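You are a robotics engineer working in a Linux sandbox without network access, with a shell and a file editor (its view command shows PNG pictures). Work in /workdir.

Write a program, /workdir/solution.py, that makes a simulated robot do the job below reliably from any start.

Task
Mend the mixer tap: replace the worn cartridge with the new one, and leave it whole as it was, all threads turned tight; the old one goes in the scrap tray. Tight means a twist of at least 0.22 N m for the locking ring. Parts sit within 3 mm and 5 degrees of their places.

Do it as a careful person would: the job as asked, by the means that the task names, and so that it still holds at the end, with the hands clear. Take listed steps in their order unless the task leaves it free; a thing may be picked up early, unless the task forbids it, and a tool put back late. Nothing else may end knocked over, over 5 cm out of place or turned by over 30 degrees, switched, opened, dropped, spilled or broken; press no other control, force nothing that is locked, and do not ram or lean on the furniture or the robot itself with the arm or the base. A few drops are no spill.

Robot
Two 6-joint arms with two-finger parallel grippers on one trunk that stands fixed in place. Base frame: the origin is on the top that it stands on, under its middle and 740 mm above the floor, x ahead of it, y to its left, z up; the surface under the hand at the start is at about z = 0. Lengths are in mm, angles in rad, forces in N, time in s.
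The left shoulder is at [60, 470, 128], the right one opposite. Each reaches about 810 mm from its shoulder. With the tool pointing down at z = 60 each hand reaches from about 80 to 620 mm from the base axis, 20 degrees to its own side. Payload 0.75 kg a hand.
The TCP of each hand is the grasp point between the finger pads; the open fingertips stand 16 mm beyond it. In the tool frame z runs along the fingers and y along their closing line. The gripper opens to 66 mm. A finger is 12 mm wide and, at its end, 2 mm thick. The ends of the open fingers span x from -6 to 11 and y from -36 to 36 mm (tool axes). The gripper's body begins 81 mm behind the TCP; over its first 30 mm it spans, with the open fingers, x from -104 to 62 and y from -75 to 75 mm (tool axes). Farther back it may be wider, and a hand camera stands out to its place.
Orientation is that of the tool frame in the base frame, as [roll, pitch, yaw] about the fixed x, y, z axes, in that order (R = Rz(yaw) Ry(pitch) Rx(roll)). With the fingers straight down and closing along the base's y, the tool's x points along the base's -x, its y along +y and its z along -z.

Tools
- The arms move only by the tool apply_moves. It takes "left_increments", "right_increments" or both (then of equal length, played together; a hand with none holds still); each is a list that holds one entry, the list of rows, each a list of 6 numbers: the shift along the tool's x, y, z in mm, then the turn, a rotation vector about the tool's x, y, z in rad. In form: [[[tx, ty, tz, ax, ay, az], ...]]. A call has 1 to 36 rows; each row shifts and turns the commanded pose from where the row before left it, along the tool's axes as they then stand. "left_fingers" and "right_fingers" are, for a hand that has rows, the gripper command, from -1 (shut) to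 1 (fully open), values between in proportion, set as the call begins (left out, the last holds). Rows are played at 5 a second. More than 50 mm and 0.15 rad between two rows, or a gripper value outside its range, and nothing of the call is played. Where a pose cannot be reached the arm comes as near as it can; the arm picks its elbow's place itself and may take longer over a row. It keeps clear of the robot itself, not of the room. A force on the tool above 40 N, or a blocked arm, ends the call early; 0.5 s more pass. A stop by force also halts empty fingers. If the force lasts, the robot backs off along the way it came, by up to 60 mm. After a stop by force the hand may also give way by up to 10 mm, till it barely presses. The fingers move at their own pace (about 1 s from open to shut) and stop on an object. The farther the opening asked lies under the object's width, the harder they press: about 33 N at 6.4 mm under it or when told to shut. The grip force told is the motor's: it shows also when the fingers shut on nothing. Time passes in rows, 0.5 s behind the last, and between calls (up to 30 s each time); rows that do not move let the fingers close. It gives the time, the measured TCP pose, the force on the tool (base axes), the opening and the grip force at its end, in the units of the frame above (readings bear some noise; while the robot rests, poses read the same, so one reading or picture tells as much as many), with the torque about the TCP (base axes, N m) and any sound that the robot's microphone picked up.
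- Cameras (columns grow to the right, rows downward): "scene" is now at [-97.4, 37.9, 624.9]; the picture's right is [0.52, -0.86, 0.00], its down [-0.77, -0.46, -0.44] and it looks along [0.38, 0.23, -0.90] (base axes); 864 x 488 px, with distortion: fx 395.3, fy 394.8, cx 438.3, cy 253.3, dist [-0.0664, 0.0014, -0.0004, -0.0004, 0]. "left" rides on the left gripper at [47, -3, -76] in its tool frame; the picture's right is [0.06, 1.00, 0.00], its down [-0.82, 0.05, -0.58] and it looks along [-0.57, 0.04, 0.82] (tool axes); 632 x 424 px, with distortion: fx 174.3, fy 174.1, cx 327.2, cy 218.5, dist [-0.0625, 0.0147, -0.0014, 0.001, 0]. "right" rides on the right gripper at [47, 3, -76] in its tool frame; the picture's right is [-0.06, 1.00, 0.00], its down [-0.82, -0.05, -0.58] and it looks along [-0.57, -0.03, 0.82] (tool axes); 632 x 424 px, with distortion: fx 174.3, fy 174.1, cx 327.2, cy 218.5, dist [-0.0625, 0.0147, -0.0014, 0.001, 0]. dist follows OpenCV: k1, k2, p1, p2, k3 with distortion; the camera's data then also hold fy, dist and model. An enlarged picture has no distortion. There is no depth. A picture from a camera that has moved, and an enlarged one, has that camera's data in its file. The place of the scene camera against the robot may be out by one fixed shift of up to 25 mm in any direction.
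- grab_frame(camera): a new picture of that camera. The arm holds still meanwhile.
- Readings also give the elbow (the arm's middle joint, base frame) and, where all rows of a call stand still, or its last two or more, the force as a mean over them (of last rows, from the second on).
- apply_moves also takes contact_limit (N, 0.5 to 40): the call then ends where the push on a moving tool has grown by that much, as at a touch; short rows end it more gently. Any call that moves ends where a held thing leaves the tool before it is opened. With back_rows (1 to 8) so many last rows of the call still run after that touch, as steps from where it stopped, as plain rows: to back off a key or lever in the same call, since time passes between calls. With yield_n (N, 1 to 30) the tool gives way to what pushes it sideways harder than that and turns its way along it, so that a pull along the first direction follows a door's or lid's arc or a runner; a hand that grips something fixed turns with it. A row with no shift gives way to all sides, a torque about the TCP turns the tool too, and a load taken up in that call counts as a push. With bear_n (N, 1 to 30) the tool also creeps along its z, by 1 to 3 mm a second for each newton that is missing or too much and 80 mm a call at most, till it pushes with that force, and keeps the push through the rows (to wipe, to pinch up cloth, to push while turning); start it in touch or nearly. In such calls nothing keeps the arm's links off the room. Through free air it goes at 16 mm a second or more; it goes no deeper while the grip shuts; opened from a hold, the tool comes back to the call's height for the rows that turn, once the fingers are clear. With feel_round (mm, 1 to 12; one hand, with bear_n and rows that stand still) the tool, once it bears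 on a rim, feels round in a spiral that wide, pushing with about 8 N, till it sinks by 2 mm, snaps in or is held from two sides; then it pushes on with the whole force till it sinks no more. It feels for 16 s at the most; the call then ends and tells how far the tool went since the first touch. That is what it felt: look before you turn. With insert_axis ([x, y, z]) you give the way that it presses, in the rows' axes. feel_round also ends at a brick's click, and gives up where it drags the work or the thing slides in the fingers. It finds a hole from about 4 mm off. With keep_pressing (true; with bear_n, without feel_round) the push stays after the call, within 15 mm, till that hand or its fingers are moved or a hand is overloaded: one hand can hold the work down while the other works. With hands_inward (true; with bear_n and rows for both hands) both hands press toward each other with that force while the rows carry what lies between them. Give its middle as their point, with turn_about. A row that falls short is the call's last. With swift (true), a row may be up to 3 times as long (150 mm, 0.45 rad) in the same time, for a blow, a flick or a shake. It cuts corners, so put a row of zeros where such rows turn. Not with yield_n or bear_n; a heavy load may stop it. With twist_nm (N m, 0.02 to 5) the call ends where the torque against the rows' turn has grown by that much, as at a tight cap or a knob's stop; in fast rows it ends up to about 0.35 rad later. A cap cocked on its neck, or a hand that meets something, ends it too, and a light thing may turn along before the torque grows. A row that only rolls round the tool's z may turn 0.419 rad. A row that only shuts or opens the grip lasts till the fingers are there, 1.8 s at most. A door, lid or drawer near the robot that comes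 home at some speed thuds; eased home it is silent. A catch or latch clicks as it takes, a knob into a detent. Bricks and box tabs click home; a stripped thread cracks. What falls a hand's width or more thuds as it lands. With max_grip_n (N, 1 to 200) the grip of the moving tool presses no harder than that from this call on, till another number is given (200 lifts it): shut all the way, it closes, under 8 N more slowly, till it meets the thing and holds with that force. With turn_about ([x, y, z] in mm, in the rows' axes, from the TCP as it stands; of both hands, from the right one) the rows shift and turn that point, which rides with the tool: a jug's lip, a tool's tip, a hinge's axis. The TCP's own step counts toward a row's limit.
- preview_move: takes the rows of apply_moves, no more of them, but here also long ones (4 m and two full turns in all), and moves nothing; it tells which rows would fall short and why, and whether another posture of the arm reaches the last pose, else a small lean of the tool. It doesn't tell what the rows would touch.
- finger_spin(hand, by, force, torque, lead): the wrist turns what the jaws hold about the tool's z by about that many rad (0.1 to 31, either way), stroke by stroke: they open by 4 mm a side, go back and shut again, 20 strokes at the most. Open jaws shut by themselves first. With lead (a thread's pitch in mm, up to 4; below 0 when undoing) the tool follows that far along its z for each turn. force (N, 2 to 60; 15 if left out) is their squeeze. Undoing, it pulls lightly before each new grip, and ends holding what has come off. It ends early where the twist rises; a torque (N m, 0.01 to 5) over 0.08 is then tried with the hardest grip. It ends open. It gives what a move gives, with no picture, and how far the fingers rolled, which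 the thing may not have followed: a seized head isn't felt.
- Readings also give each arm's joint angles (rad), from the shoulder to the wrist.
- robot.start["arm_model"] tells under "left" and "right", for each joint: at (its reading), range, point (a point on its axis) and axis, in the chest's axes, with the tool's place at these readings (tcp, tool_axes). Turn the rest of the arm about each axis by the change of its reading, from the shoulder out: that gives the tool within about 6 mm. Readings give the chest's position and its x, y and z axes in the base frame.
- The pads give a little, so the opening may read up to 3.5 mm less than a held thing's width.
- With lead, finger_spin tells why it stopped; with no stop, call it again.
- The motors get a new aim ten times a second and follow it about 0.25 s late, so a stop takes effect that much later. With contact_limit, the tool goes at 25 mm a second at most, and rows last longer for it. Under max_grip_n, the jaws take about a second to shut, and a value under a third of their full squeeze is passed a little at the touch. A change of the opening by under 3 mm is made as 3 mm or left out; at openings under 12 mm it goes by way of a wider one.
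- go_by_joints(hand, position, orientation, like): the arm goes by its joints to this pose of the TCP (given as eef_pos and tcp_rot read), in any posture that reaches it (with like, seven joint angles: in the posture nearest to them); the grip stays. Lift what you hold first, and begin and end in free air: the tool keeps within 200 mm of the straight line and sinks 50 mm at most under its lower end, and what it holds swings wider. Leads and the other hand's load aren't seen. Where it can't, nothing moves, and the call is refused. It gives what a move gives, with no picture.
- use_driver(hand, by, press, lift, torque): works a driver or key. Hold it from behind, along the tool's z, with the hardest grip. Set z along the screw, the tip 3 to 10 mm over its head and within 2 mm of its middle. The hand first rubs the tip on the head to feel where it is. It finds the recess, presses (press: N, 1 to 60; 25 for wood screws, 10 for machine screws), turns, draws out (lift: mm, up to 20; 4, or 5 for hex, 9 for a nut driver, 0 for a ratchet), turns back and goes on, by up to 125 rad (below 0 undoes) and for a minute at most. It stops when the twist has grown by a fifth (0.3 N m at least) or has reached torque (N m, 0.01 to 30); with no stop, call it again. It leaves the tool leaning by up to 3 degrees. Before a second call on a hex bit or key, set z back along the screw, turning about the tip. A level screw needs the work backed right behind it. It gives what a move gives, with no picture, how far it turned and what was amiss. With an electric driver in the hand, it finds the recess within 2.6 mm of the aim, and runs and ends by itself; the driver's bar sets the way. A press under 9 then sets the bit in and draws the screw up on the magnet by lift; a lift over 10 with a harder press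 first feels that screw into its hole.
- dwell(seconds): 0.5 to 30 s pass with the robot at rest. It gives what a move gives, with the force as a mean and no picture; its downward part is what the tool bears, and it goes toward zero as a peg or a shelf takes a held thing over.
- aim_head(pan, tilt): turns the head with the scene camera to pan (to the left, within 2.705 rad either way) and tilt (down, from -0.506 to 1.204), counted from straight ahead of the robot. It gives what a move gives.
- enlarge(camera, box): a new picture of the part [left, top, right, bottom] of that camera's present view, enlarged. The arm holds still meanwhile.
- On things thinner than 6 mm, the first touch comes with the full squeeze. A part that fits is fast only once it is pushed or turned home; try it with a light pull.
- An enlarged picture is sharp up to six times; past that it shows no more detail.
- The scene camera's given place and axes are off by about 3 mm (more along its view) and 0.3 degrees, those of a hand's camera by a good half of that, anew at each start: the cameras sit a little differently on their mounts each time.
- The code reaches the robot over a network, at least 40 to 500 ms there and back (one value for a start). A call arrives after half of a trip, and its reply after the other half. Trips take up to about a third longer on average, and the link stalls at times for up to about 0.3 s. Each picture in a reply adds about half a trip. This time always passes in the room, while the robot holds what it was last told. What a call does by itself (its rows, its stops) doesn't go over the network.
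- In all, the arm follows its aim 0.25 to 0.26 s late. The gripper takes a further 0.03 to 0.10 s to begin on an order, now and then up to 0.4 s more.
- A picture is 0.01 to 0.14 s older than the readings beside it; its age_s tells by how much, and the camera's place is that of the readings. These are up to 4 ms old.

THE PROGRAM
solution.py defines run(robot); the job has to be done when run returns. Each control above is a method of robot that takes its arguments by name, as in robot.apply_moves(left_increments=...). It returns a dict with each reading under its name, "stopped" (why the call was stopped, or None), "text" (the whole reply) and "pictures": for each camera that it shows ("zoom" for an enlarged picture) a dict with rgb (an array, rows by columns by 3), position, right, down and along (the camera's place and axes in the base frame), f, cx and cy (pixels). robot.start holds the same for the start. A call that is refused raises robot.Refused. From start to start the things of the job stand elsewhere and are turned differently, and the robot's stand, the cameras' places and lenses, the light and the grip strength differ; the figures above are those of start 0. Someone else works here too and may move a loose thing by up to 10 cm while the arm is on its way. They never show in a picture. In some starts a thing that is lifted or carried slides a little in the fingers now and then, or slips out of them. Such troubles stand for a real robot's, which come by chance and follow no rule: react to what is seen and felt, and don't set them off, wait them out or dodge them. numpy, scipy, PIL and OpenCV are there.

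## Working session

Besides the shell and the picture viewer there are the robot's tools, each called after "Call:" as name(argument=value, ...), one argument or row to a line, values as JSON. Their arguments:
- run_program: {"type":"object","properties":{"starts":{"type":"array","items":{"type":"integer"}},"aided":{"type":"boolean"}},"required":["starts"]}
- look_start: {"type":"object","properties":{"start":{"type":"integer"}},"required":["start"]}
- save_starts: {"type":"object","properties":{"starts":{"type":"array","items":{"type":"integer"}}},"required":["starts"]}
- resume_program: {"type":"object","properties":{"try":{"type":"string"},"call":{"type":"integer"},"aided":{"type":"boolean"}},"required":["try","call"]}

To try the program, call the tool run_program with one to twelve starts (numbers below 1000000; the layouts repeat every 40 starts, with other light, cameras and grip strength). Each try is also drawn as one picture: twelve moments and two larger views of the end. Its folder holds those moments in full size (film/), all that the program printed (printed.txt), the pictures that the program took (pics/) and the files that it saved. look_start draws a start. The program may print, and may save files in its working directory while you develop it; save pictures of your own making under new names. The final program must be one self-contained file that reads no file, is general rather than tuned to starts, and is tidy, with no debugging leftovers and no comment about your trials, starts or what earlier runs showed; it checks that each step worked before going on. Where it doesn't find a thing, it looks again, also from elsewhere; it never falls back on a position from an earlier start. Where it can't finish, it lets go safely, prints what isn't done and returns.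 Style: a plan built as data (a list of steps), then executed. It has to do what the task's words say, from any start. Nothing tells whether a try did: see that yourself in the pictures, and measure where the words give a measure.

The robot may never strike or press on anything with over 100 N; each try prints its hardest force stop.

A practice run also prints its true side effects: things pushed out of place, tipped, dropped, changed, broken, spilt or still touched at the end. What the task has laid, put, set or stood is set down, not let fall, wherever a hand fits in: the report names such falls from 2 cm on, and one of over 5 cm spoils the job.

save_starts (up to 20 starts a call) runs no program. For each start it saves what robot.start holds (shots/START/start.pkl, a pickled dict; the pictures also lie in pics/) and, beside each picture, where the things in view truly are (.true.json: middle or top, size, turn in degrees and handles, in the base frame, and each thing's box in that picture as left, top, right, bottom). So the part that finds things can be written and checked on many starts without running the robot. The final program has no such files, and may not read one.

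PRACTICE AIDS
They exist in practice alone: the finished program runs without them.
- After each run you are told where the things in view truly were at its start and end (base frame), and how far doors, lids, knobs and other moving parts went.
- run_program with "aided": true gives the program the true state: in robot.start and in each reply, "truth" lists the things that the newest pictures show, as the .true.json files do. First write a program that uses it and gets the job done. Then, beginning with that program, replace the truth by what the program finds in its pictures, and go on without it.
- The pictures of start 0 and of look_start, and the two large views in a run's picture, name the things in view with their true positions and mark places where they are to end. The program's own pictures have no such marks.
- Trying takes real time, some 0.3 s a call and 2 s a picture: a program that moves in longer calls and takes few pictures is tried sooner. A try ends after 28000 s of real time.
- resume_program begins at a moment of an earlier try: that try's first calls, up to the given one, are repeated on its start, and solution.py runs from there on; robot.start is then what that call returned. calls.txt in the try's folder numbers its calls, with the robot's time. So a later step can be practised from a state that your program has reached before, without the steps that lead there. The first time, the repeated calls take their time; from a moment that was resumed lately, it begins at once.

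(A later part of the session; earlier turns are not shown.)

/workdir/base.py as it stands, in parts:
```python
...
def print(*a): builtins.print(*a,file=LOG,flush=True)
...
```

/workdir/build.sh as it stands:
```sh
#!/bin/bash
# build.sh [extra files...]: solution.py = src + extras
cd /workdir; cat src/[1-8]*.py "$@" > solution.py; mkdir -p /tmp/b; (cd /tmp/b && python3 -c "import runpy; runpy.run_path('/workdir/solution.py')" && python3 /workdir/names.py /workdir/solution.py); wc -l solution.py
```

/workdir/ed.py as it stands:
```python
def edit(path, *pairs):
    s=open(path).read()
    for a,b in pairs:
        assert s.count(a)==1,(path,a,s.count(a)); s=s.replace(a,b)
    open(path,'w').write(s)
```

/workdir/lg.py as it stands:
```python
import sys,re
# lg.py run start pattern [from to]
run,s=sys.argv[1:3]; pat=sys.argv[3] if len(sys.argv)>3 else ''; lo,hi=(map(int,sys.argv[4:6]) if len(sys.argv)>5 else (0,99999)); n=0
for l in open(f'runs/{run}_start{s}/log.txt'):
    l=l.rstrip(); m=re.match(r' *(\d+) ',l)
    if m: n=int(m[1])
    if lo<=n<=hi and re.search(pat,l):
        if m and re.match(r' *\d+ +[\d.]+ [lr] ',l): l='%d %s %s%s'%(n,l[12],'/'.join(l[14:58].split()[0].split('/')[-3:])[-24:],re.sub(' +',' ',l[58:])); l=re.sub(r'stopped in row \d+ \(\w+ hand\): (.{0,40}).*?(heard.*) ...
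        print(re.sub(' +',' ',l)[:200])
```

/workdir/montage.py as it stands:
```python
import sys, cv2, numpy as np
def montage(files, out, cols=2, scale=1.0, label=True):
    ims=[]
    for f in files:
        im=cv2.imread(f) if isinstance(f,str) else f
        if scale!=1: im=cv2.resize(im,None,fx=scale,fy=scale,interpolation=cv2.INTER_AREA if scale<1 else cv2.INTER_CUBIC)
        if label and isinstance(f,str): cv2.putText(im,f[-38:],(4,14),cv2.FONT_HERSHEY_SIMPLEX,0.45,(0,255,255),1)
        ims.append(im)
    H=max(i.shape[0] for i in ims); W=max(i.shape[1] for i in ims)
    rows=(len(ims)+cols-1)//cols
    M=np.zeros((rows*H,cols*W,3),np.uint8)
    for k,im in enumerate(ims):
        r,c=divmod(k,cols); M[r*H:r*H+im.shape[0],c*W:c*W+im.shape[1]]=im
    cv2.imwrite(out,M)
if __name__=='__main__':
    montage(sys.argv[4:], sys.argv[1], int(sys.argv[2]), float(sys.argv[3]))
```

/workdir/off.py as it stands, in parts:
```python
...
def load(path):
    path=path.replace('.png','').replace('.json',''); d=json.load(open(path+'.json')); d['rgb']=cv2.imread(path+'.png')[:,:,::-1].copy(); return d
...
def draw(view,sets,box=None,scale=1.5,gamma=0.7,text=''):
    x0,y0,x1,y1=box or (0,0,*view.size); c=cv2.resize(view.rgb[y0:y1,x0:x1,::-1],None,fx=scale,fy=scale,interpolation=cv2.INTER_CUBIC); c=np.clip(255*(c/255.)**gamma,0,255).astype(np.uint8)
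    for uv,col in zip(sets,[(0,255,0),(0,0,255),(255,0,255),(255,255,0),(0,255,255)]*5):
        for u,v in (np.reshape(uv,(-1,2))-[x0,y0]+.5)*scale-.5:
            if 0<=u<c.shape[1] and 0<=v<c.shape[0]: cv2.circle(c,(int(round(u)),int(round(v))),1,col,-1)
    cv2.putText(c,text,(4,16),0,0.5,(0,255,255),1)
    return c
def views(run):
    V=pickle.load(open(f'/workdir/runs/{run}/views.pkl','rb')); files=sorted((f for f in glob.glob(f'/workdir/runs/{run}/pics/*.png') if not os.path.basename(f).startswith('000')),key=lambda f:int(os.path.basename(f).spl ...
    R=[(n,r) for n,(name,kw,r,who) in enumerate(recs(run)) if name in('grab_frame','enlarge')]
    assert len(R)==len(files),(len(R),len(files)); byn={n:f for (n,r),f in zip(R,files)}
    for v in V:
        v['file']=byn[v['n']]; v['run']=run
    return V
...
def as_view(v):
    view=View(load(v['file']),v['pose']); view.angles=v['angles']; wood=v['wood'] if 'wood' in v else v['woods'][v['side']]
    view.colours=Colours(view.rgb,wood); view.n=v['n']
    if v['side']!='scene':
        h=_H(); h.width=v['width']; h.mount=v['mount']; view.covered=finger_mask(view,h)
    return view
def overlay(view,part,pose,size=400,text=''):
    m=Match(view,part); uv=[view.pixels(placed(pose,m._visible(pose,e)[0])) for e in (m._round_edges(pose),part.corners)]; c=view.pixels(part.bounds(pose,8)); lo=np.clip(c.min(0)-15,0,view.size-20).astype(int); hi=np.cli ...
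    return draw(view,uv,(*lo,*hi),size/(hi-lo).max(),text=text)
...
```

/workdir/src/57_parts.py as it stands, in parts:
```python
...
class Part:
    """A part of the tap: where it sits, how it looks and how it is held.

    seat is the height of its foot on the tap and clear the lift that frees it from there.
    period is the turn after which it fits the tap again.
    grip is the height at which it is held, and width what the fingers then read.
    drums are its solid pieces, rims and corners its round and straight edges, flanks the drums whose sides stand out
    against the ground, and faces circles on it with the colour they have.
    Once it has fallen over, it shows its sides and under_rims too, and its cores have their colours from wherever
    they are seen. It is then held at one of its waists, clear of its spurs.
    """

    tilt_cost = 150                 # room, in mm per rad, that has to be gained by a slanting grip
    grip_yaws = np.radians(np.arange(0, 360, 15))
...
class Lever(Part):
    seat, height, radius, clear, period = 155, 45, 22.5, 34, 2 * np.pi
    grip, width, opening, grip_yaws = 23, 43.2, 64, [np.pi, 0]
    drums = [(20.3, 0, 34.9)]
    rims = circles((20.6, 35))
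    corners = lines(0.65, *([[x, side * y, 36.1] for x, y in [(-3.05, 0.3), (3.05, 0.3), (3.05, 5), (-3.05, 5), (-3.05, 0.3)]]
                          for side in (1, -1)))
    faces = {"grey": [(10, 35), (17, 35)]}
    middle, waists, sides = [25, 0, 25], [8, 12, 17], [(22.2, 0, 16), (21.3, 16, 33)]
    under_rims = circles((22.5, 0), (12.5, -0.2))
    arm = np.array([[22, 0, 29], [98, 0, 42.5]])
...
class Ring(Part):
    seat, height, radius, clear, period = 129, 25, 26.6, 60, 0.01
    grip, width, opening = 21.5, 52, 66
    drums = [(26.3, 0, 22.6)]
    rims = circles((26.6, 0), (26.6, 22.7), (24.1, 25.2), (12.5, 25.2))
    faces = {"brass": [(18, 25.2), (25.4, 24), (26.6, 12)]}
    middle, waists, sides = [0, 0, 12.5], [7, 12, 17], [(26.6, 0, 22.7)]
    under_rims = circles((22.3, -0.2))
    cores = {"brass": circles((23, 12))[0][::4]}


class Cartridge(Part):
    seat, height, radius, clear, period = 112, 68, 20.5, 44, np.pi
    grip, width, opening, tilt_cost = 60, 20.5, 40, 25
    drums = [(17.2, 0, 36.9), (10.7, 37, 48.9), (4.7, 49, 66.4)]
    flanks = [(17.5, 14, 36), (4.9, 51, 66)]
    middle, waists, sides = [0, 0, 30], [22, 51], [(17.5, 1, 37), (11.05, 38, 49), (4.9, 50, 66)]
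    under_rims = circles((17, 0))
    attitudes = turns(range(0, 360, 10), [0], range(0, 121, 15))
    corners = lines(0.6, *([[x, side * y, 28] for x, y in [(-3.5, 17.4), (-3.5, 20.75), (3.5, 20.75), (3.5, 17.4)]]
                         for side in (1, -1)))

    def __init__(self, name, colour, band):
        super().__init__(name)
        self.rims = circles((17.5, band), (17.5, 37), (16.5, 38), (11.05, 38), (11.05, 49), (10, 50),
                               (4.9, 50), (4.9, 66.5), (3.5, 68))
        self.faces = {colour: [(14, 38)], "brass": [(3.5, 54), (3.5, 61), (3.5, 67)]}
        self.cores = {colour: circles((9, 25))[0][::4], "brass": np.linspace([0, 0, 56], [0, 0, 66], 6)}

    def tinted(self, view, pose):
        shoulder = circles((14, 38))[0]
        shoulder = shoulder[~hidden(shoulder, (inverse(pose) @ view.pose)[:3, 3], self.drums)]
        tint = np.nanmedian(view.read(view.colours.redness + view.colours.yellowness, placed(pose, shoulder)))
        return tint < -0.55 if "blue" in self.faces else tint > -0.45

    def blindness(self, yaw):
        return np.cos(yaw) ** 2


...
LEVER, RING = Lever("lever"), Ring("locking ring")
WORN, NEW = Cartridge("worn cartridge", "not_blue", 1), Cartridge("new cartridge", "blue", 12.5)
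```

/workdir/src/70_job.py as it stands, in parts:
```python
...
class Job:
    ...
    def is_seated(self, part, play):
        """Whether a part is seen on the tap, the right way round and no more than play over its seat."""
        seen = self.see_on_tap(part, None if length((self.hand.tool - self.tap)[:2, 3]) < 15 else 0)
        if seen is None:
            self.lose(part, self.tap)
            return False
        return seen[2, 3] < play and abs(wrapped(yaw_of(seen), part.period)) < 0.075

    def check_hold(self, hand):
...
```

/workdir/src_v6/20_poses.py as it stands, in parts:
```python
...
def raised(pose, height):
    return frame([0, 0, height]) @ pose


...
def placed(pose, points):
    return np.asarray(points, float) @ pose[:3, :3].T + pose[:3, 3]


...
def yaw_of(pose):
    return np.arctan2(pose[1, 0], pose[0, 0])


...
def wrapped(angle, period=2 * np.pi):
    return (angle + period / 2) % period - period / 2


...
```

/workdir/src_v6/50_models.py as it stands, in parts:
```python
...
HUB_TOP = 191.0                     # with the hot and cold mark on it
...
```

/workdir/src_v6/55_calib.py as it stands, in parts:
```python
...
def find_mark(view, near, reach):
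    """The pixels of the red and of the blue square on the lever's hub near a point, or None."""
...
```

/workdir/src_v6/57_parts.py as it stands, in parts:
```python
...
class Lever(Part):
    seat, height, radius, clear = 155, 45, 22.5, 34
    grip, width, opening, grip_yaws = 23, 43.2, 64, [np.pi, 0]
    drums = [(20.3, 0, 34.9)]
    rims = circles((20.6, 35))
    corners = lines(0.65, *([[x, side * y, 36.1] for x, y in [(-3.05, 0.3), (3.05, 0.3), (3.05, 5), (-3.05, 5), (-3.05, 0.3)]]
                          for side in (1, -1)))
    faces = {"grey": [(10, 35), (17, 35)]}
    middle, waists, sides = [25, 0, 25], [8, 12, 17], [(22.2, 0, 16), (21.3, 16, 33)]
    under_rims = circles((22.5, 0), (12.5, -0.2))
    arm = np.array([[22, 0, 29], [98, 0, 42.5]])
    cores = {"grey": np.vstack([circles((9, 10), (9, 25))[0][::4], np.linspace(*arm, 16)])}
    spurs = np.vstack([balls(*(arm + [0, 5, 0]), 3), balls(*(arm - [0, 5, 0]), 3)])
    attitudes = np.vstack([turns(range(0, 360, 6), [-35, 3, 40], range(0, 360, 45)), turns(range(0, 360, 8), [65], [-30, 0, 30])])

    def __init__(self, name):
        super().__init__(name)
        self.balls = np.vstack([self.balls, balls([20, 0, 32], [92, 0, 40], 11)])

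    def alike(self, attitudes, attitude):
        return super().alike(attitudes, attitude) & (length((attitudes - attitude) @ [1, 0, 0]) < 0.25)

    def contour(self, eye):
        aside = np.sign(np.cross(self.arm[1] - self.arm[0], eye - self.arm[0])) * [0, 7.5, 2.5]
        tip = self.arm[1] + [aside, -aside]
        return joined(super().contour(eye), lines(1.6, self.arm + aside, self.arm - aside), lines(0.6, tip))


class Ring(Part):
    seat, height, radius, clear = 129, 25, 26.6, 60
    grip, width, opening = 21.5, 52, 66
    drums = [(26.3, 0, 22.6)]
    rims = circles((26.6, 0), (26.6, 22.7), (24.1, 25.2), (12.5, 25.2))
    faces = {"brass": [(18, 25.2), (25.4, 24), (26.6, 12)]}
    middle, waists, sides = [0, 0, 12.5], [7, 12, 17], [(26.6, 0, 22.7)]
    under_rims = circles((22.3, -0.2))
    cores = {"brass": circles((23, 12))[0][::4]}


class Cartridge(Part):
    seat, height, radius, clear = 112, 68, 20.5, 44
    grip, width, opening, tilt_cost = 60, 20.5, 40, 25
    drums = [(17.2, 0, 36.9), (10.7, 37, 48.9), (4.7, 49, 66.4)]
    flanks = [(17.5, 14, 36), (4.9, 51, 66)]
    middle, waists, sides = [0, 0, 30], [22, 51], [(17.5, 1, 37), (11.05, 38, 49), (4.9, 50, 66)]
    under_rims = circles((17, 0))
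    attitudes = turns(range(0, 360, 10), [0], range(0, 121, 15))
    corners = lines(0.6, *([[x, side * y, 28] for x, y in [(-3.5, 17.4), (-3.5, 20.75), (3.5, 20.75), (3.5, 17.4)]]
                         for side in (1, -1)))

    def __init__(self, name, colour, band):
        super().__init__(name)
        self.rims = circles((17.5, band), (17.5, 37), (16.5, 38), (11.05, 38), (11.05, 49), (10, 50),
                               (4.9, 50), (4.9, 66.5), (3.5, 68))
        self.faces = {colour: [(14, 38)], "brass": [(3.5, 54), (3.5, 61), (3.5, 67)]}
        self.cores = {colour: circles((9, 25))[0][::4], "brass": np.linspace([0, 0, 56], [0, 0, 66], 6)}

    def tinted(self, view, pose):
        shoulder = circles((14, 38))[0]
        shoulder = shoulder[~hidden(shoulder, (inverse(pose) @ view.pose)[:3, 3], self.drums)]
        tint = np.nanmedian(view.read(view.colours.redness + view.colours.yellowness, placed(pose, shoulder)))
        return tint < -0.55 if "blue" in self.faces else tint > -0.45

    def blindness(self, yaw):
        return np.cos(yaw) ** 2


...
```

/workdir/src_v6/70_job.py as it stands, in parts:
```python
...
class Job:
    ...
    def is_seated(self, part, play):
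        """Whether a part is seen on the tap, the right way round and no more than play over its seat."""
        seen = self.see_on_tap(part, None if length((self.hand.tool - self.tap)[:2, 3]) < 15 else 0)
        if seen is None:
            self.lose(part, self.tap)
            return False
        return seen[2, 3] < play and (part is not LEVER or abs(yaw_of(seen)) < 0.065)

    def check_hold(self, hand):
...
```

```bash
cd /workdir; python3 - <<'E'
from ed import edit
edit('src/70_job.py',
("""        return seen[2, 3] < play and abs(wrapped(yaw_of(seen), part.period)) < 0.075
""","""        return seen[2, 3] < play and (part is not LEVER or abs(yaw_of(seen)) < 0.065)
"""))
edit('src/57_parts.py',
("""    period is the turn after which it fits the tap again.
""",""),
("    seat, height, radius, clear, period = 155, 45, 22.5, 34, 2 * np.pi\n","    seat, height, radius, clear = 155, 45, 22.5, 34\n"),
("    seat, height, radius, clear, period = 129, 25, 26.6, 60, 0.01\n","    seat, height, radius, clear = 129, 25, 26.6, 60\n"),
("    seat, height, radius, clear, period = 112, 68, 20.5, 44, np.pi\n","    seat, height, radius, clear = 112, 68, 20.5, 44\n"))
E
python3 lg.py 032 134 'MATCH.*new' 380 420; python3 lg.py 024 81 'MATCH.*new'|tail -3; cat > t2.py <<'E'
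from off import *
V={v['n']:v for v in views('032_start134')}
ims=[]
for m in pickle.load(open('runs/032_start134/matches.pkl','rb')):
    if 'is_seated' in m['who'] and m['part']=='new cartridge':
        v=as_view(V[m['n']]); seat=raised(V[m['n']]['tap'],NEW.seat+2); ims.append(overlay(v,NEW,m['pose'] if m['pose'] is not None else seat,500,str(m['n'])))
h=max(i.shape[0] for i in ims); cv2.imwrite('v/a.png',np.hstack([np.pad(i,((0,h-i.shape[0]),(0,0),(0,0))) for i in ims]))
E
python3 t2.py
```

```text
 401 MATCH fit_new/leave_on_tap/is_seated/see_on_tap new cartridge share 0.29 none (0.1 s)
 404 MATCH fit_new/leave_on_tap/is_seated/see_on_tap new cartridge share 0.70 seat [ 0.1 -0.6 1.6] turn [-0.2 0.3 0.3] (0.1 s)
 275 MATCH fit_new/bring_over/carry/check_hold new cartridge share 0.91 at [139.6 135.4 152.9] off [ 0.3 0.2 -1. ] turn [0.2 0. 0.1] held [-0.1 -0.1 59.1] (0.3 s)
 302 MATCH fit_new/leave_on_tap/is_seated/see_on_tap new cartridge share 0.47 none (0.2 s)
 305 MATCH fit_new/leave_on_tap/is_seated/see_on_tap new cartridge share 0.79 seat [ 0.5 -0. 1.8] turn [-0. 0. -0.1] (0.2 s)
```

View /workdir/v/a.png

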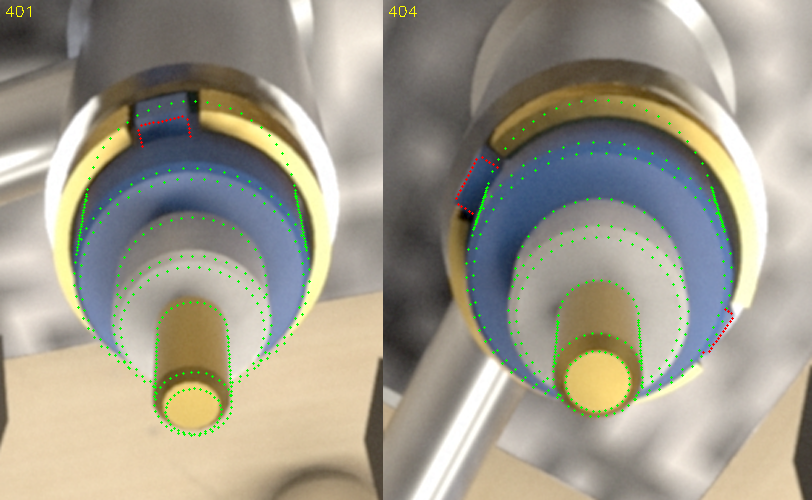

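```bash
cd /workdir; ./build.sh dev_tail.py dev_fall.py
```

```text
2295 solution.py
```

Call:
run_program(
  starts=[20,21,22,23,24,25,26,27],
)

```text
start 20: the program ran to its end; ended at 785 s after 541 calls; force stops 0; side effects: none; picture: runs/034_start20/film.png
truly, at the start (base frame, mm): new cartridge middle [157.0, -190.0, 34.0], turned -117.0 degrees; locking ring middle [80.0, 180.0, 141.0], turned 90.0 degrees; tap lever middle [80.0, 142.0, 177.0], turned 90.0 degrees; tray top [33.0, -196.0, 4.0], turned 74.0 degrees; shelf stud box middle [290.0, -470.0, 14.0], turned 8.0 degrees
truly, at the end (base frame, mm): new cartridge middle [80.0, 181.0, 146.0], turned -91.0 degrees; locking ring middle [80.0, 180.0, 141.0], turned 14.0 degrees; tap lever middle [80.0, 142.0, 177.0], turned 90.0 degrees; worn cartridge middle [35.0, -182.0, 38.0], turned -107.0 degrees; tray top [33.0, -196.0, 4.0], turned 74.0 degrees; shelf stud box middle [290.0, -470.0, 14.0], turned 8.0 degrees
Trouble: the new cartridge slipped out.
The tap is mended.
calls 541 clock 785.0 real 602 MB 344

start 21: the program ran to its end; ended at 197 s after 130 calls; force stops 0; side effects: none; picture: runs/034_start21/film.png
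truly, at the start (base frame, mm): new cartridge middle [35.0, 250.0, 34.0], turned 56.0 degrees; locking ring middle [170.0, -30.0, 141.0], turned -90.0 degrees; tap lever middle [170.0, 8.0, 177.0], turned -90.0 degrees; tray top [146.0, 249.0, 4.0], turned -103.0 degrees; scrap tray middle [146.0, 249.0, 13.0], turned -103.0 degrees
truly, at the end (base frame, mm): new cartridge middle [35.0, 250.0, 34.0], turned 56.0 degrees; locking ring middle [170.0, -30.0, 141.0], turned -90.0 degrees; tap lever middle [170.0, 8.0, 177.0], turned -90.0 degrees; tray top [146.0, 249.0, 4.0], turned -103.0 degrees; scrap tray middle [146.0, 249.0, 13.0], turned -103.0 degrees
Trouble: the pictures of the tap do not agree.
Trouble: the pictures of the tap do not agree.
Trouble: the pictures of the tap do not agree.
Trouble: the pictures of the tap do not agree.
Not done: measure the arm against the tap; find the new cartridge; pull the lever off and put it aside; unscrew the locking ring and put it aside; pull the worn cartridge out and put it in the scrap tray; put the new cartridge in; screw the locking ring tight; push the lever on; take the hands away.
calls 130 clock 197.0 real 129 MB 183

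start 22: the program ran to its end; ended at 565 s after 437 calls; force stops 0; side effects: none; picture: runs/034_start22/film.png
truly, at the start (base frame, mm): new cartridge middle [151.0, 155.0, 34.0], turned -48.0 degrees; locking ring middle [320.0, 20.0, 141.0], turned -90.0 degrees; tap lever middle [320.0, 58.0, 177.0], turned -90.0 degrees; tray top [322.0, 299.0, 4.0], turned -81.0 degrees; scrap tray middle [322.0, 299.0, 13.0], turned -81.0 degrees
truly, at the end (base frame, mm): locking ring middle [320.0, 20.0, 141.0], turned -150.0 degrees; tap lever middle [320.0, 58.0, 177.0], turned -89.0 degrees; worn cartridge middle [327.0, 310.0, 38.0], turned -14.0 degrees; tray top [322.0, 299.0, 4.0], turned -81.0 degrees; scrap tray middle [322.0, 299.0, 13.0], turned -81.0 degrees; shelf stud box middle [110.0, 670.0, 14.0], turned -172.0 degrees
The tap is mended.
calls 437 clock 565.1 real 445 MB 280

start 23: the program ran to its end; ended at 525 s after 451 calls; force stops 0; side effects: none; picture: runs/034_start23/film.png
truly, at the start (base frame, mm): new cartridge middle [41.0, 232.0, 34.0], turned 155.0 degrees; locking ring middle [170.0, -30.0, 141.0], turned -90.0 degrees; tap lever middle [170.0, 8.0, 177.0], turned -90.0 degrees; tray top [204.0, 261.0, 4.0], turned -60.0 degrees; leaflet middle [415.0, 114.0, 133.0], turned -95.0 degrees; scrap tray middle [204.0, 261.0, 13.0], turned -60.0 degrees
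truly, at the end (base frame, mm): locking ring middle [170.0, -30.0, 141.0], turned 143.0 degrees; tap lever middle [170.0, 8.0, 177.0], turned -90.0 degrees; worn cartridge middle [217.0, 265.0, 38.0], turned -27.0 degrees; tray top [204.0, 261.0, 4.0], turned -60.0 degrees; scrap tray middle [204.0, 261.0, 13.0], turned -60.0 degrees; leaflet middle [415.0, 114.0, 133.0], turned -95.0 degrees
The tap is mended.
calls 451 clock 524.6 real 419 MB 281

start 24: the program ran to its end; ended at 640 s after 425 calls; force stops 0; side effects: none; picture: runs/034_start24/film.png
truly, at the start (base frame, mm): new cartridge middle [123.0, 109.0, 34.0], turned 38.0 degrees; locking ring middle [220.0, 20.0, 141.0], turned -90.0 degrees; tap lever middle [220.0, 58.0, 177.0], turned -90.0 degrees; tray top [212.0, 316.0, 4.0], turned -83.0 degrees; scrap tray middle [212.0, 316.0, 13.0], turned -83.0 degrees; leaflet middle [465.0, 127.0, 133.0], turned -93.0 degrees
truly, at the end (base frame, mm): locking ring middle [220.0, 20.0, 141.0], turned -166.0 degrees; tap lever middle [220.0, 58.0, 177.0], turned -90.0 degrees; worn cartridge middle [225.0, 312.0, 38.0], turned 179.0 degrees; tray top [212.0, 316.0, 4.0], turned -83.0 degrees; scrap tray middle [212.0, 316.0, 13.0], turned -83.0 degrees; leaflet middle [465.0, 127.0, 133.0], turned -93.0 degrees
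The tap is mended.
calls 425 clock 639.4 real 482 MB 232

start 25: the program ran to its end; ended at 502 s after 424 calls; force stops 0; side effects: none; picture: runs/034_start25/film.png
truly, at the start (base frame, mm): new cartridge middle [209.0, 85.0, 34.0], turned -120.0 degrees; locking ring middle [80.0, 180.0, 141.0], turned 90.0 degrees; tap lever middle [80.0, 142.0, 177.0], turned 90.0 degrees; tray top [293.0, -45.0, 4.0], turned 112.0 degrees; shelf stud box middle [290.0, -470.0, 14.0], turned 8.0 degrees
truly, at the end (base frame, mm): locking ring middle [80.0, 180.0, 141.0], turned 10.0 degrees; tap lever middle [80.0, 142.0, 177.0], turned 91.0 degrees; worn cartridge middle [304.0, -47.0, 38.0], turned 118.0 degrees; tray top [293.0, -45.0, 4.0], turned 112.0 degrees; shelf stud box middle [290.0, -470.0, 14.0], turned 8.0 degrees
The tap is mended.
calls 424 clock 501.6 real 400 MB 233

start 26: the program ran to its end; ended at 507 s after 467 calls; force stops 0; side effects: none; picture: runs/034_start26/film.png
truly, at the start (base frame, mm): new cartridge middle [195.0, 53.0, 34.0], turned 161.0 degrees; locking ring middle [80.0, 180.0, 141.0], turned 90.0 degrees; tap lever middle [80.0, 142.0, 177.0], turned 90.0 degrees; tray top [90.0, -126.0, 4.0], turned -6.0 degrees; shelf stud box middle [290.0, -470.0, 14.0], turned 8.0 degrees
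truly, at the end (base frame, mm): new cartridge middle [81.0, 180.0, 146.0], turned 90.0 degrees; locking ring middle [80.0, 180.0, 141.0], turned 15.0 degrees; tap lever middle [80.0, 142.0, 177.0], turned 89.0 degrees; worn cartridge middle [103.0, -124.0, 38.0], turned 107.0 degrees; tray top [90.0, -126.0, 4.0], turned -6.0 degrees; shelf stud box middle [290.0, -470.0, 14.0], turned 8.0 degrees
The tap is mended.
calls 467 clock 506.7 real 405 MB 233

start 27: the program ran to its end; ended at 524 s after 462 calls; force stops 0; side effects: none; picture: runs/034_start27/film.png
truly, at the start (base frame, mm): new cartridge middle [226.0, 27.0, 34.0], turned 134.0 degrees; locking ring middle [320.0, 20.0, 141.0], turned -90.0 degrees; tap lever middle [320.0, 58.0, 177.0], turned -90.0 degrees; tray top [399.0, 281.0, 4.0], turned -105.0 degrees; scrap tray middle [399.0, 281.0, 13.0], turned -105.0 degrees; leaflet middle [621.0, 168.0, 133.0], turned -82.0 degrees
truly, at the end (base frame, mm): new cartridge middle [320.0, 20.0, 146.0], turned 90.0 degrees; locking ring middle [320.0, 20.0, 141.0], turned 82.0 degrees; tap lever middle [320.0, 58.0, 177.0], turned -89.0 degrees; worn cartridge middle [406.0, 291.0, 38.0], turned -51.0 degrees; tray top [399.0, 281.0, 4.0], turned -105.0 degrees; scrap tray middle [399.0, 281.0, 13.0], turned -105.0 degrees; shelf stud box middle [110.0, 670.0, 14.0], turned -172.0 degrees
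Trouble: the lever slipped out.
The tap is mended.
calls 462 clock 524.3 real 413 MB 322
```

```bash
cd /workdir; python3 lg.py 034 21 'CAL|TROUBLE|picture' | head -70; cat > t2.py <<'E'
from off import *
V=[v for v in views('034_start21')]
sel=[v for v in V if v['side']!='scene'][:9]
ims=[cv2.resize(draw(as_view(v),[],scale=1,text=str(v['n'])+' '+v['side']),(426,286)) for v in sel]
cv2.imwrite('v/a.png',np.vstack([np.hstack(ims[k:k+3]) for k in (0,3,6)]))
E
python3 t2.py
```

```text
 2 picture scene find_tap/survey
 4 picture scene find_tap/survey
 6 picture scene find_tap/survey
 7 picture scene find_tap
 11 picture scene calibrate/survey
 13 picture scene calibrate/survey
 15 picture scene calibrate/survey
 18 picture left calibrate/look
 19 picture left calibrate
 20 picture left calibrate
 23 picture left calibrate
 26 picture left calibrate
 29 picture left calibrate
 32 picture left calibrate
 35 picture left calibrate
 38 picture left calibrate
 38 TROUBLE calibrate: the pictures of the tap do not agree
 42 picture scene calibrate/survey
 44 picture scene calibrate/survey
 46 picture scene calibrate/survey
 49 picture left calibrate
 50 picture left calibrate
 53 picture left calibrate
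 56 picture left calibrate
 59 picture left calibrate
 62 picture left calibrate
 65 picture left calibrate
 68 picture left calibrate
 68 TROUBLE calibrate: the pictures of the tap do not agree
 72 picture scene calibrate/survey
 74 picture scene calibrate/survey
 76 picture scene calibrate/survey
 79 picture left calibrate
 80 picture left calibrate
 83 picture left calibrate
 86 picture left calibrate
 89 picture left calibrate
 92 picture left calibrate
 95 picture left calibrate
 98 picture left calibrate
 98 TROUBLE calibrate: the pictures of the tap do not agree
 102 picture scene calibrate/survey
 104 picture scene calibrate/survey
 106 picture scene calibrate/survey
 109 picture left calibrate
 110 picture left calibrate
 113 picture left calibrate
 116 picture left calibrate
 119 picture left calibrate
 122 picture left calibrate
 125 picture left calibrate
 128 picture left calibrate
 128 TROUBLE calibrate: the pictures of the tap do not agree
```

View /workdir/v/a.png

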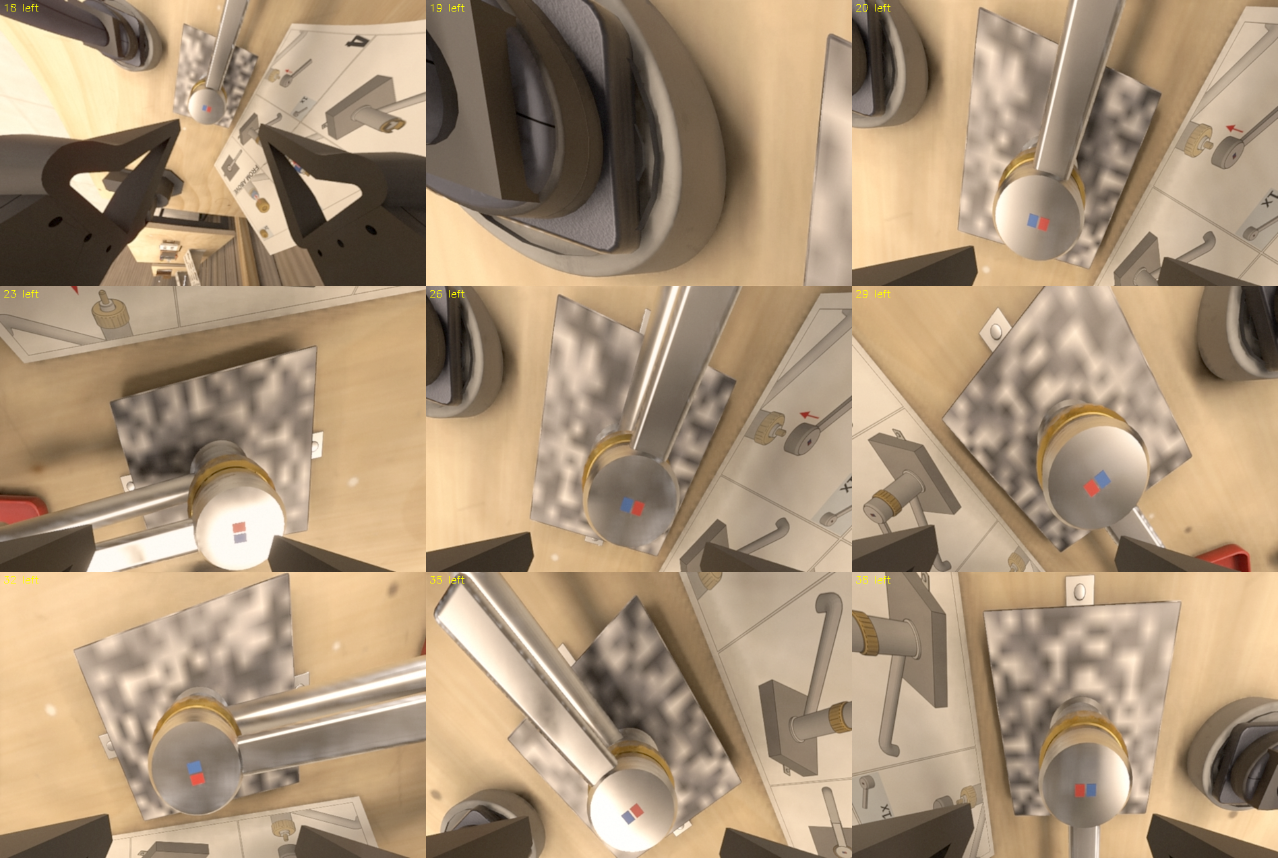

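```bash
cd /workdir; grep -n "finger_edges" src/*.py src_v*/[357]*.py | cut -c1-190; grep -h "^CAL" runs/034_*/log.txt runs/024_start8*/log.txt runs/019_start1/log.txt | cut -c1-150; cat > t2.py <<'E'
from off import *
V=[v for v in views('034_start21')]
sel=[v for v in V if v['side']!='scene'][:9]; ims=[]
for v in sel:
    view=as_view(v); c=view.colours; print(v['n'],np.exp(v['wood']).round(), find_mark(view,placed(v['tap'],[0,0,HUB_TOP]),55) is not None)
    im=np.zeros(view.rgb.shape,np.uint8)
    for m,col in ((c.wood,(60,120,160)),(c.grey,(200,200,200)),(c.brass,(0,255,255)),(c.red,(0,0,255)),(c.blue,(255,0,0))): im[m]=col
    ims.append(cv2.resize(im,(426,286)))
cv2.imwrite('v/a.png',np.vstack([np.hstack(ims[k:k+3]) for k in (0,3,6)]))
E
python3 t2.py
```

```text
src/50_models.py:18:def finger_edges(width):
src/55_calib.py:86:        points, tangents = finger_edges(self.hand.width)
src/70_job.py:223:            Calibration(hand).add_fingers(hand.look(finger_edges(hand.width)[0]))
src/70_job.py:600:                calibration.add_fingers(hand.look(finger_edges(hand.width)[0]))
src_v1/50_models.py:18:def finger_edges(width):
src_v1/55_calib.py:80:        points, tangents = finger_edges(self.hand.width)
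src_v1/70_job.py:64:                calibration.add_fingers(hand.look(finger_edges(hand.width)[0]))
src_v1/70_job.py:276:            Calibration(hand).add_fingers(hand.look(finger_edges(hand.width)[0]))
src_v2/50_models.py:18:def finger_edges(width):
src_v2/55_calib.py:86:        points, tangents = finger_edges(self.hand.width)
src_v2/70_job.py:327:                calibration.add_fingers(hand.look(finger_edges(hand.width)[0]))
src_v2/70_job.py:390:            Calibration(hand).add_fingers(hand.look(finger_edges(hand.width)[0]))
src_v3/50_models.py:18:def finger_edges(width):
src_v3/55_calib.py:86:        points, tangents = finger_edges(self.hand.width)
src_v3/70_job.py:205:            Calibration(hand).add_fingers(hand.look(finger_edges(hand.width)[0]))
src_v3/70_job.py:462:                calibration.add_fingers(hand.look(finger_edges(hand.width)[0]))
src_v4/50_models.py:18:def finger_edges(width):
src_v4/55_calib.py:86:        points, tangents = finger_edges(self.hand.width)
src_v4/70_job.py:206:            Calibration(hand).add_fingers(hand.look(finger_edges(hand.width)[0]))
src_v4/70_job.py:461:                calibration.add_fingers(hand.look(finger_edges(hand.width)[0]))
src_v5/50_models.py:18:def finger_edges(width):
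src_v5/55_calib.py:86:        points, tangents = finger_edges(self.hand.width)
src_v5/70_job.py:221:            Calibration(hand).add_fingers(hand.look(finger_edges(hand.width)[0]))
src_v5/70_job.py:591:                calibration.add_fingers(hand.look(finger_edges(hand.width)[0]))
src_v6/50_models.py:18:def finger_edges(width):
src_v6/55_calib.py:86:        points, tangents = finger_edges(self.hand.width)
src_v6/70_job.py:223:            Calibration(hand).add_fingers(hand.look(finger_edges(hand.width)[0]))
src_v6/70_job.py:599:                calibration.add_fingers(hand.look(finger_edges(hand.width)[0]))
CAL dq [ 0.13  0.24 -1.25  1.56  0.25] mount [ 1.68 -0.56 -2.39] [ 0.05 -0.13  0.19] lift 2.0 tap [ 78.21 182.48] -90.0 agree 4 4
CAL dq [-0.31 -0.18  0.41  0.14  0.12] mount [-2.14  1.69  0.36] [0.02 0.04 0.02] lift -0.8 tap [316.08  19.64] 89.6 agree 4 4
CAL dq [-0.08 -0.13 -1.34  1.18  2.86] mount [-1.84 -0.46  0.25] [ 0.05 -0.02 -0.02] lift -2.4 tap [169.34 -27.62] 90.9 agree 4 4
CAL dq [-0.13 -0.13 -3.57  1.09  0.62] mount [-1.76  0.6  -1.71] [0.19 0.04 0.02] lift -3.5 tap [226.54  28.81] 91.0 agree 4 4
CAL dq [0.11 0.11 0.51 1.63 2.44] mount [-2.6   1.25 -2.57] [ 0.02 -0.12  0.01] lift -1.6 tap [ 73.8  179.71] -91.0 agree 4 4
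CAL dq [ 0.02  0.25  0.78 -0.38  2.26] mount [-0.51 -1.08 -5.57] [0.03 0.04 0.26] lift -1.5 tap [ 78.19 179.  ] -90.6 agree 4 4
CAL dq [-0.13 -0.01  0.22  0.9  -1.05] mount [-2.24 -0.63  0.15] [0.01 0.1  0.08] lift -0.5 tap [316.56  19.68] 89.5 agree 4 4
CAL dq [ 0.04  0.11 -2.14 -1.98  3.5 ] mount [-0.82  1.03 -0.07] [0.08 0.01 0.36] lift 3.2 tap [138.8 132.9] -90.4 agree 4 4
CAL dq [ 0.17  0.01 -1.99 -0.91  2.01] mount [-2.96  2.56  1.42] [0.04 0.06 0.02] lift -3.3 tap [178.43 -26.52] 91.5 agree 4 4
CAL dq [-0.31 -0.24  0.92  0.71  0.79] mount [-1.16  0.79  0.75] [ 0.27  0.   -0.01] lift -2.2 tap [165.5  -27.66] 90.2 agree 4 4
CAL dq [-0.12  0.05 -2.14 -1.75  4.32] mount [ 0.69 -2.34  0.97] [ 0.04 -0.07  0.15] lift 3.1 tap [138.84 133.66] -89.3 agree 4 4
18 [198. 170. 141.] False
19 [198. 170. 141.] False
20 [198. 170. 141.] True
23 [198. 170. 141.] False
26 [198. 170. 141.] True
29 [198. 170. 141.] True
32 [198. 170. 141.] True
35 [198. 170. 141.] False
38 [198. 170. 141.] True
```

View /workdir/v/a.png

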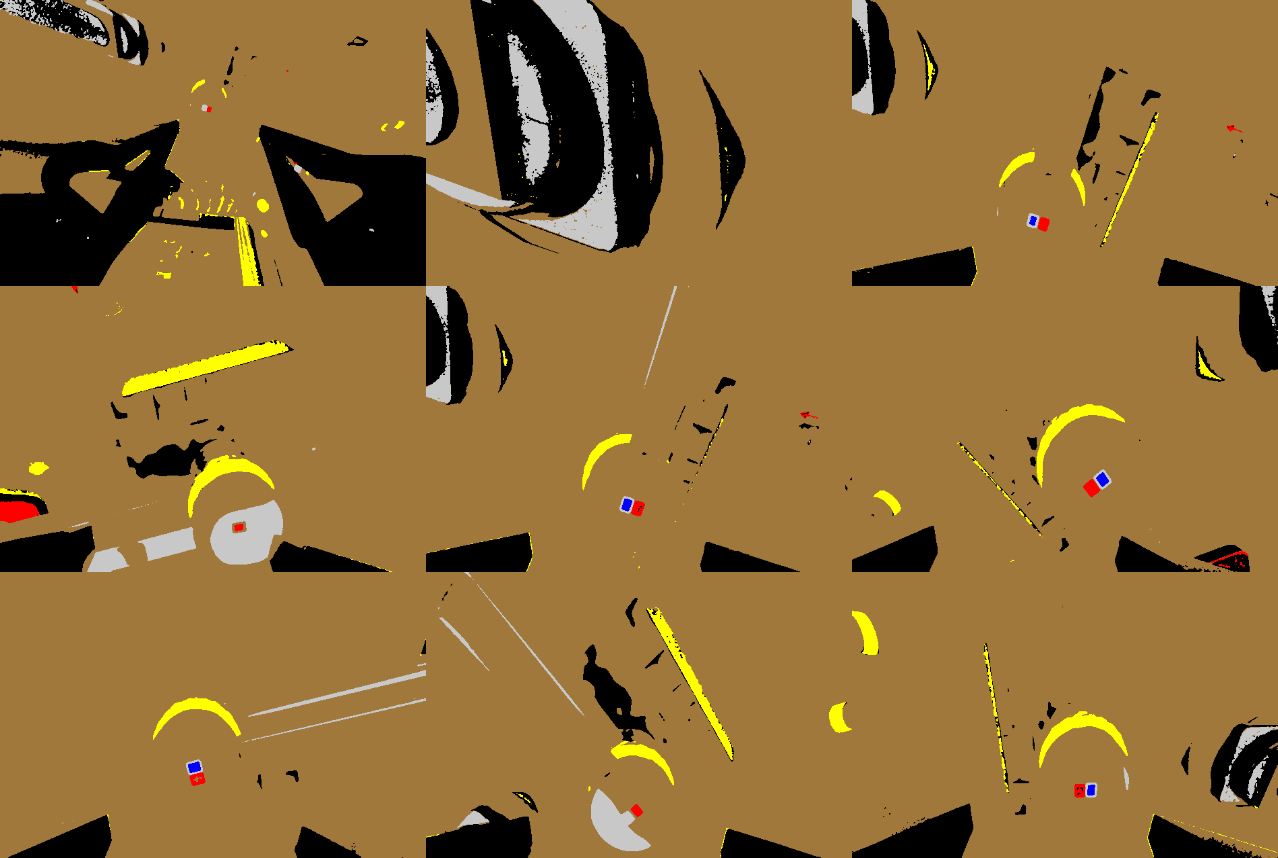

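```bash
cd /workdir; grep -n "def look" -A14 src_v1/30_hand.py | head -40; for r in runs/019_start1 runs/024_start81 runs/034_start22; do grep -n "def look" -A12 $r/solution.py | grep -n "box" | cut -c1-170; done; ls runs/024_start81 runs/027_start166; cat > t2.py <<'E'
from off import *
ims=[]
for d in sorted(glob.glob('runs/03[234]_*'))[:24]:
    V=[v for v in views(os.path.basename(d)) if v['side']!='scene']
    v=V[1]; ims.append(cv2.resize(draw(as_view(v),[],scale=1,text=d[5:]+' '+str(v['n'])),(210,141)))
while len(ims)%6: ims.append(ims[0]*0)
cv2.imwrite('v/a.png',np.vstack([np.hstack(ims[k:k+6]) for k in range(0,len(ims),6)]))
E
python3 t2.py
```

```text
104:    def look(self, points=None):
105-        """A picture of the hand camera; enlarged around the points if there are any."""
106-        if points is None:
107-            picture = self.robot.grab_frame(camera=self.side)["pictures"][self.side]
108-        else:
109-            whole = View(self.robot.start["pictures"][self.side], self.tool @ self.mount)
110-            picture = self.robot.enlarge(camera=self.side, box=whole.box_round(points))["pictures"]["zoom"]
111-        return self.view_of(picture)
112-
113-    def view_of(self, picture):
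114-        angles = self.chain.solve(inverse(self.stated_error) @ stated_pose(picture) @ inverse(self.stated_mount), self.angles)
115-        view = View(picture, None)
116-        view.angles = self.angles if angles is None else angles
117-        view.pose = self.true.forward(view.angles) @ self.mount
118-        return view
9:174-            box = View(self.robot.start["pictures"][self.side], self.camera).box_round(points)
10:175-            view = self.view_of(self.robot.enlarge(camera=self.side, box=box)["pictures"]["zoom"])
9:184-            box = View(self.robot.start["pictures"][self.side], self.camera).box_round(points)
10:185-            view = self.view_of(self.robot.enlarge(camera=self.side, box=box)["pictures"]["zoom"])
9:194-            box = View(self.robot.start["pictures"][self.side], self.camera).box_round(points)
10:195-            view = self.view_of(self.robot.enlarge(camera=self.side, box=box)["pictures"]["zoom"])
runs/024_start81:
calls.txt
film
film.png
log.txt
matches.pkl
printed.txt
rec.pkl
solution.py
views.pkl

runs/027_start166:
calls.txt
film
film.png
log.txt
matches.pkl
pics
printed.txt
rec.pkl
solution.py
views.pkl
```

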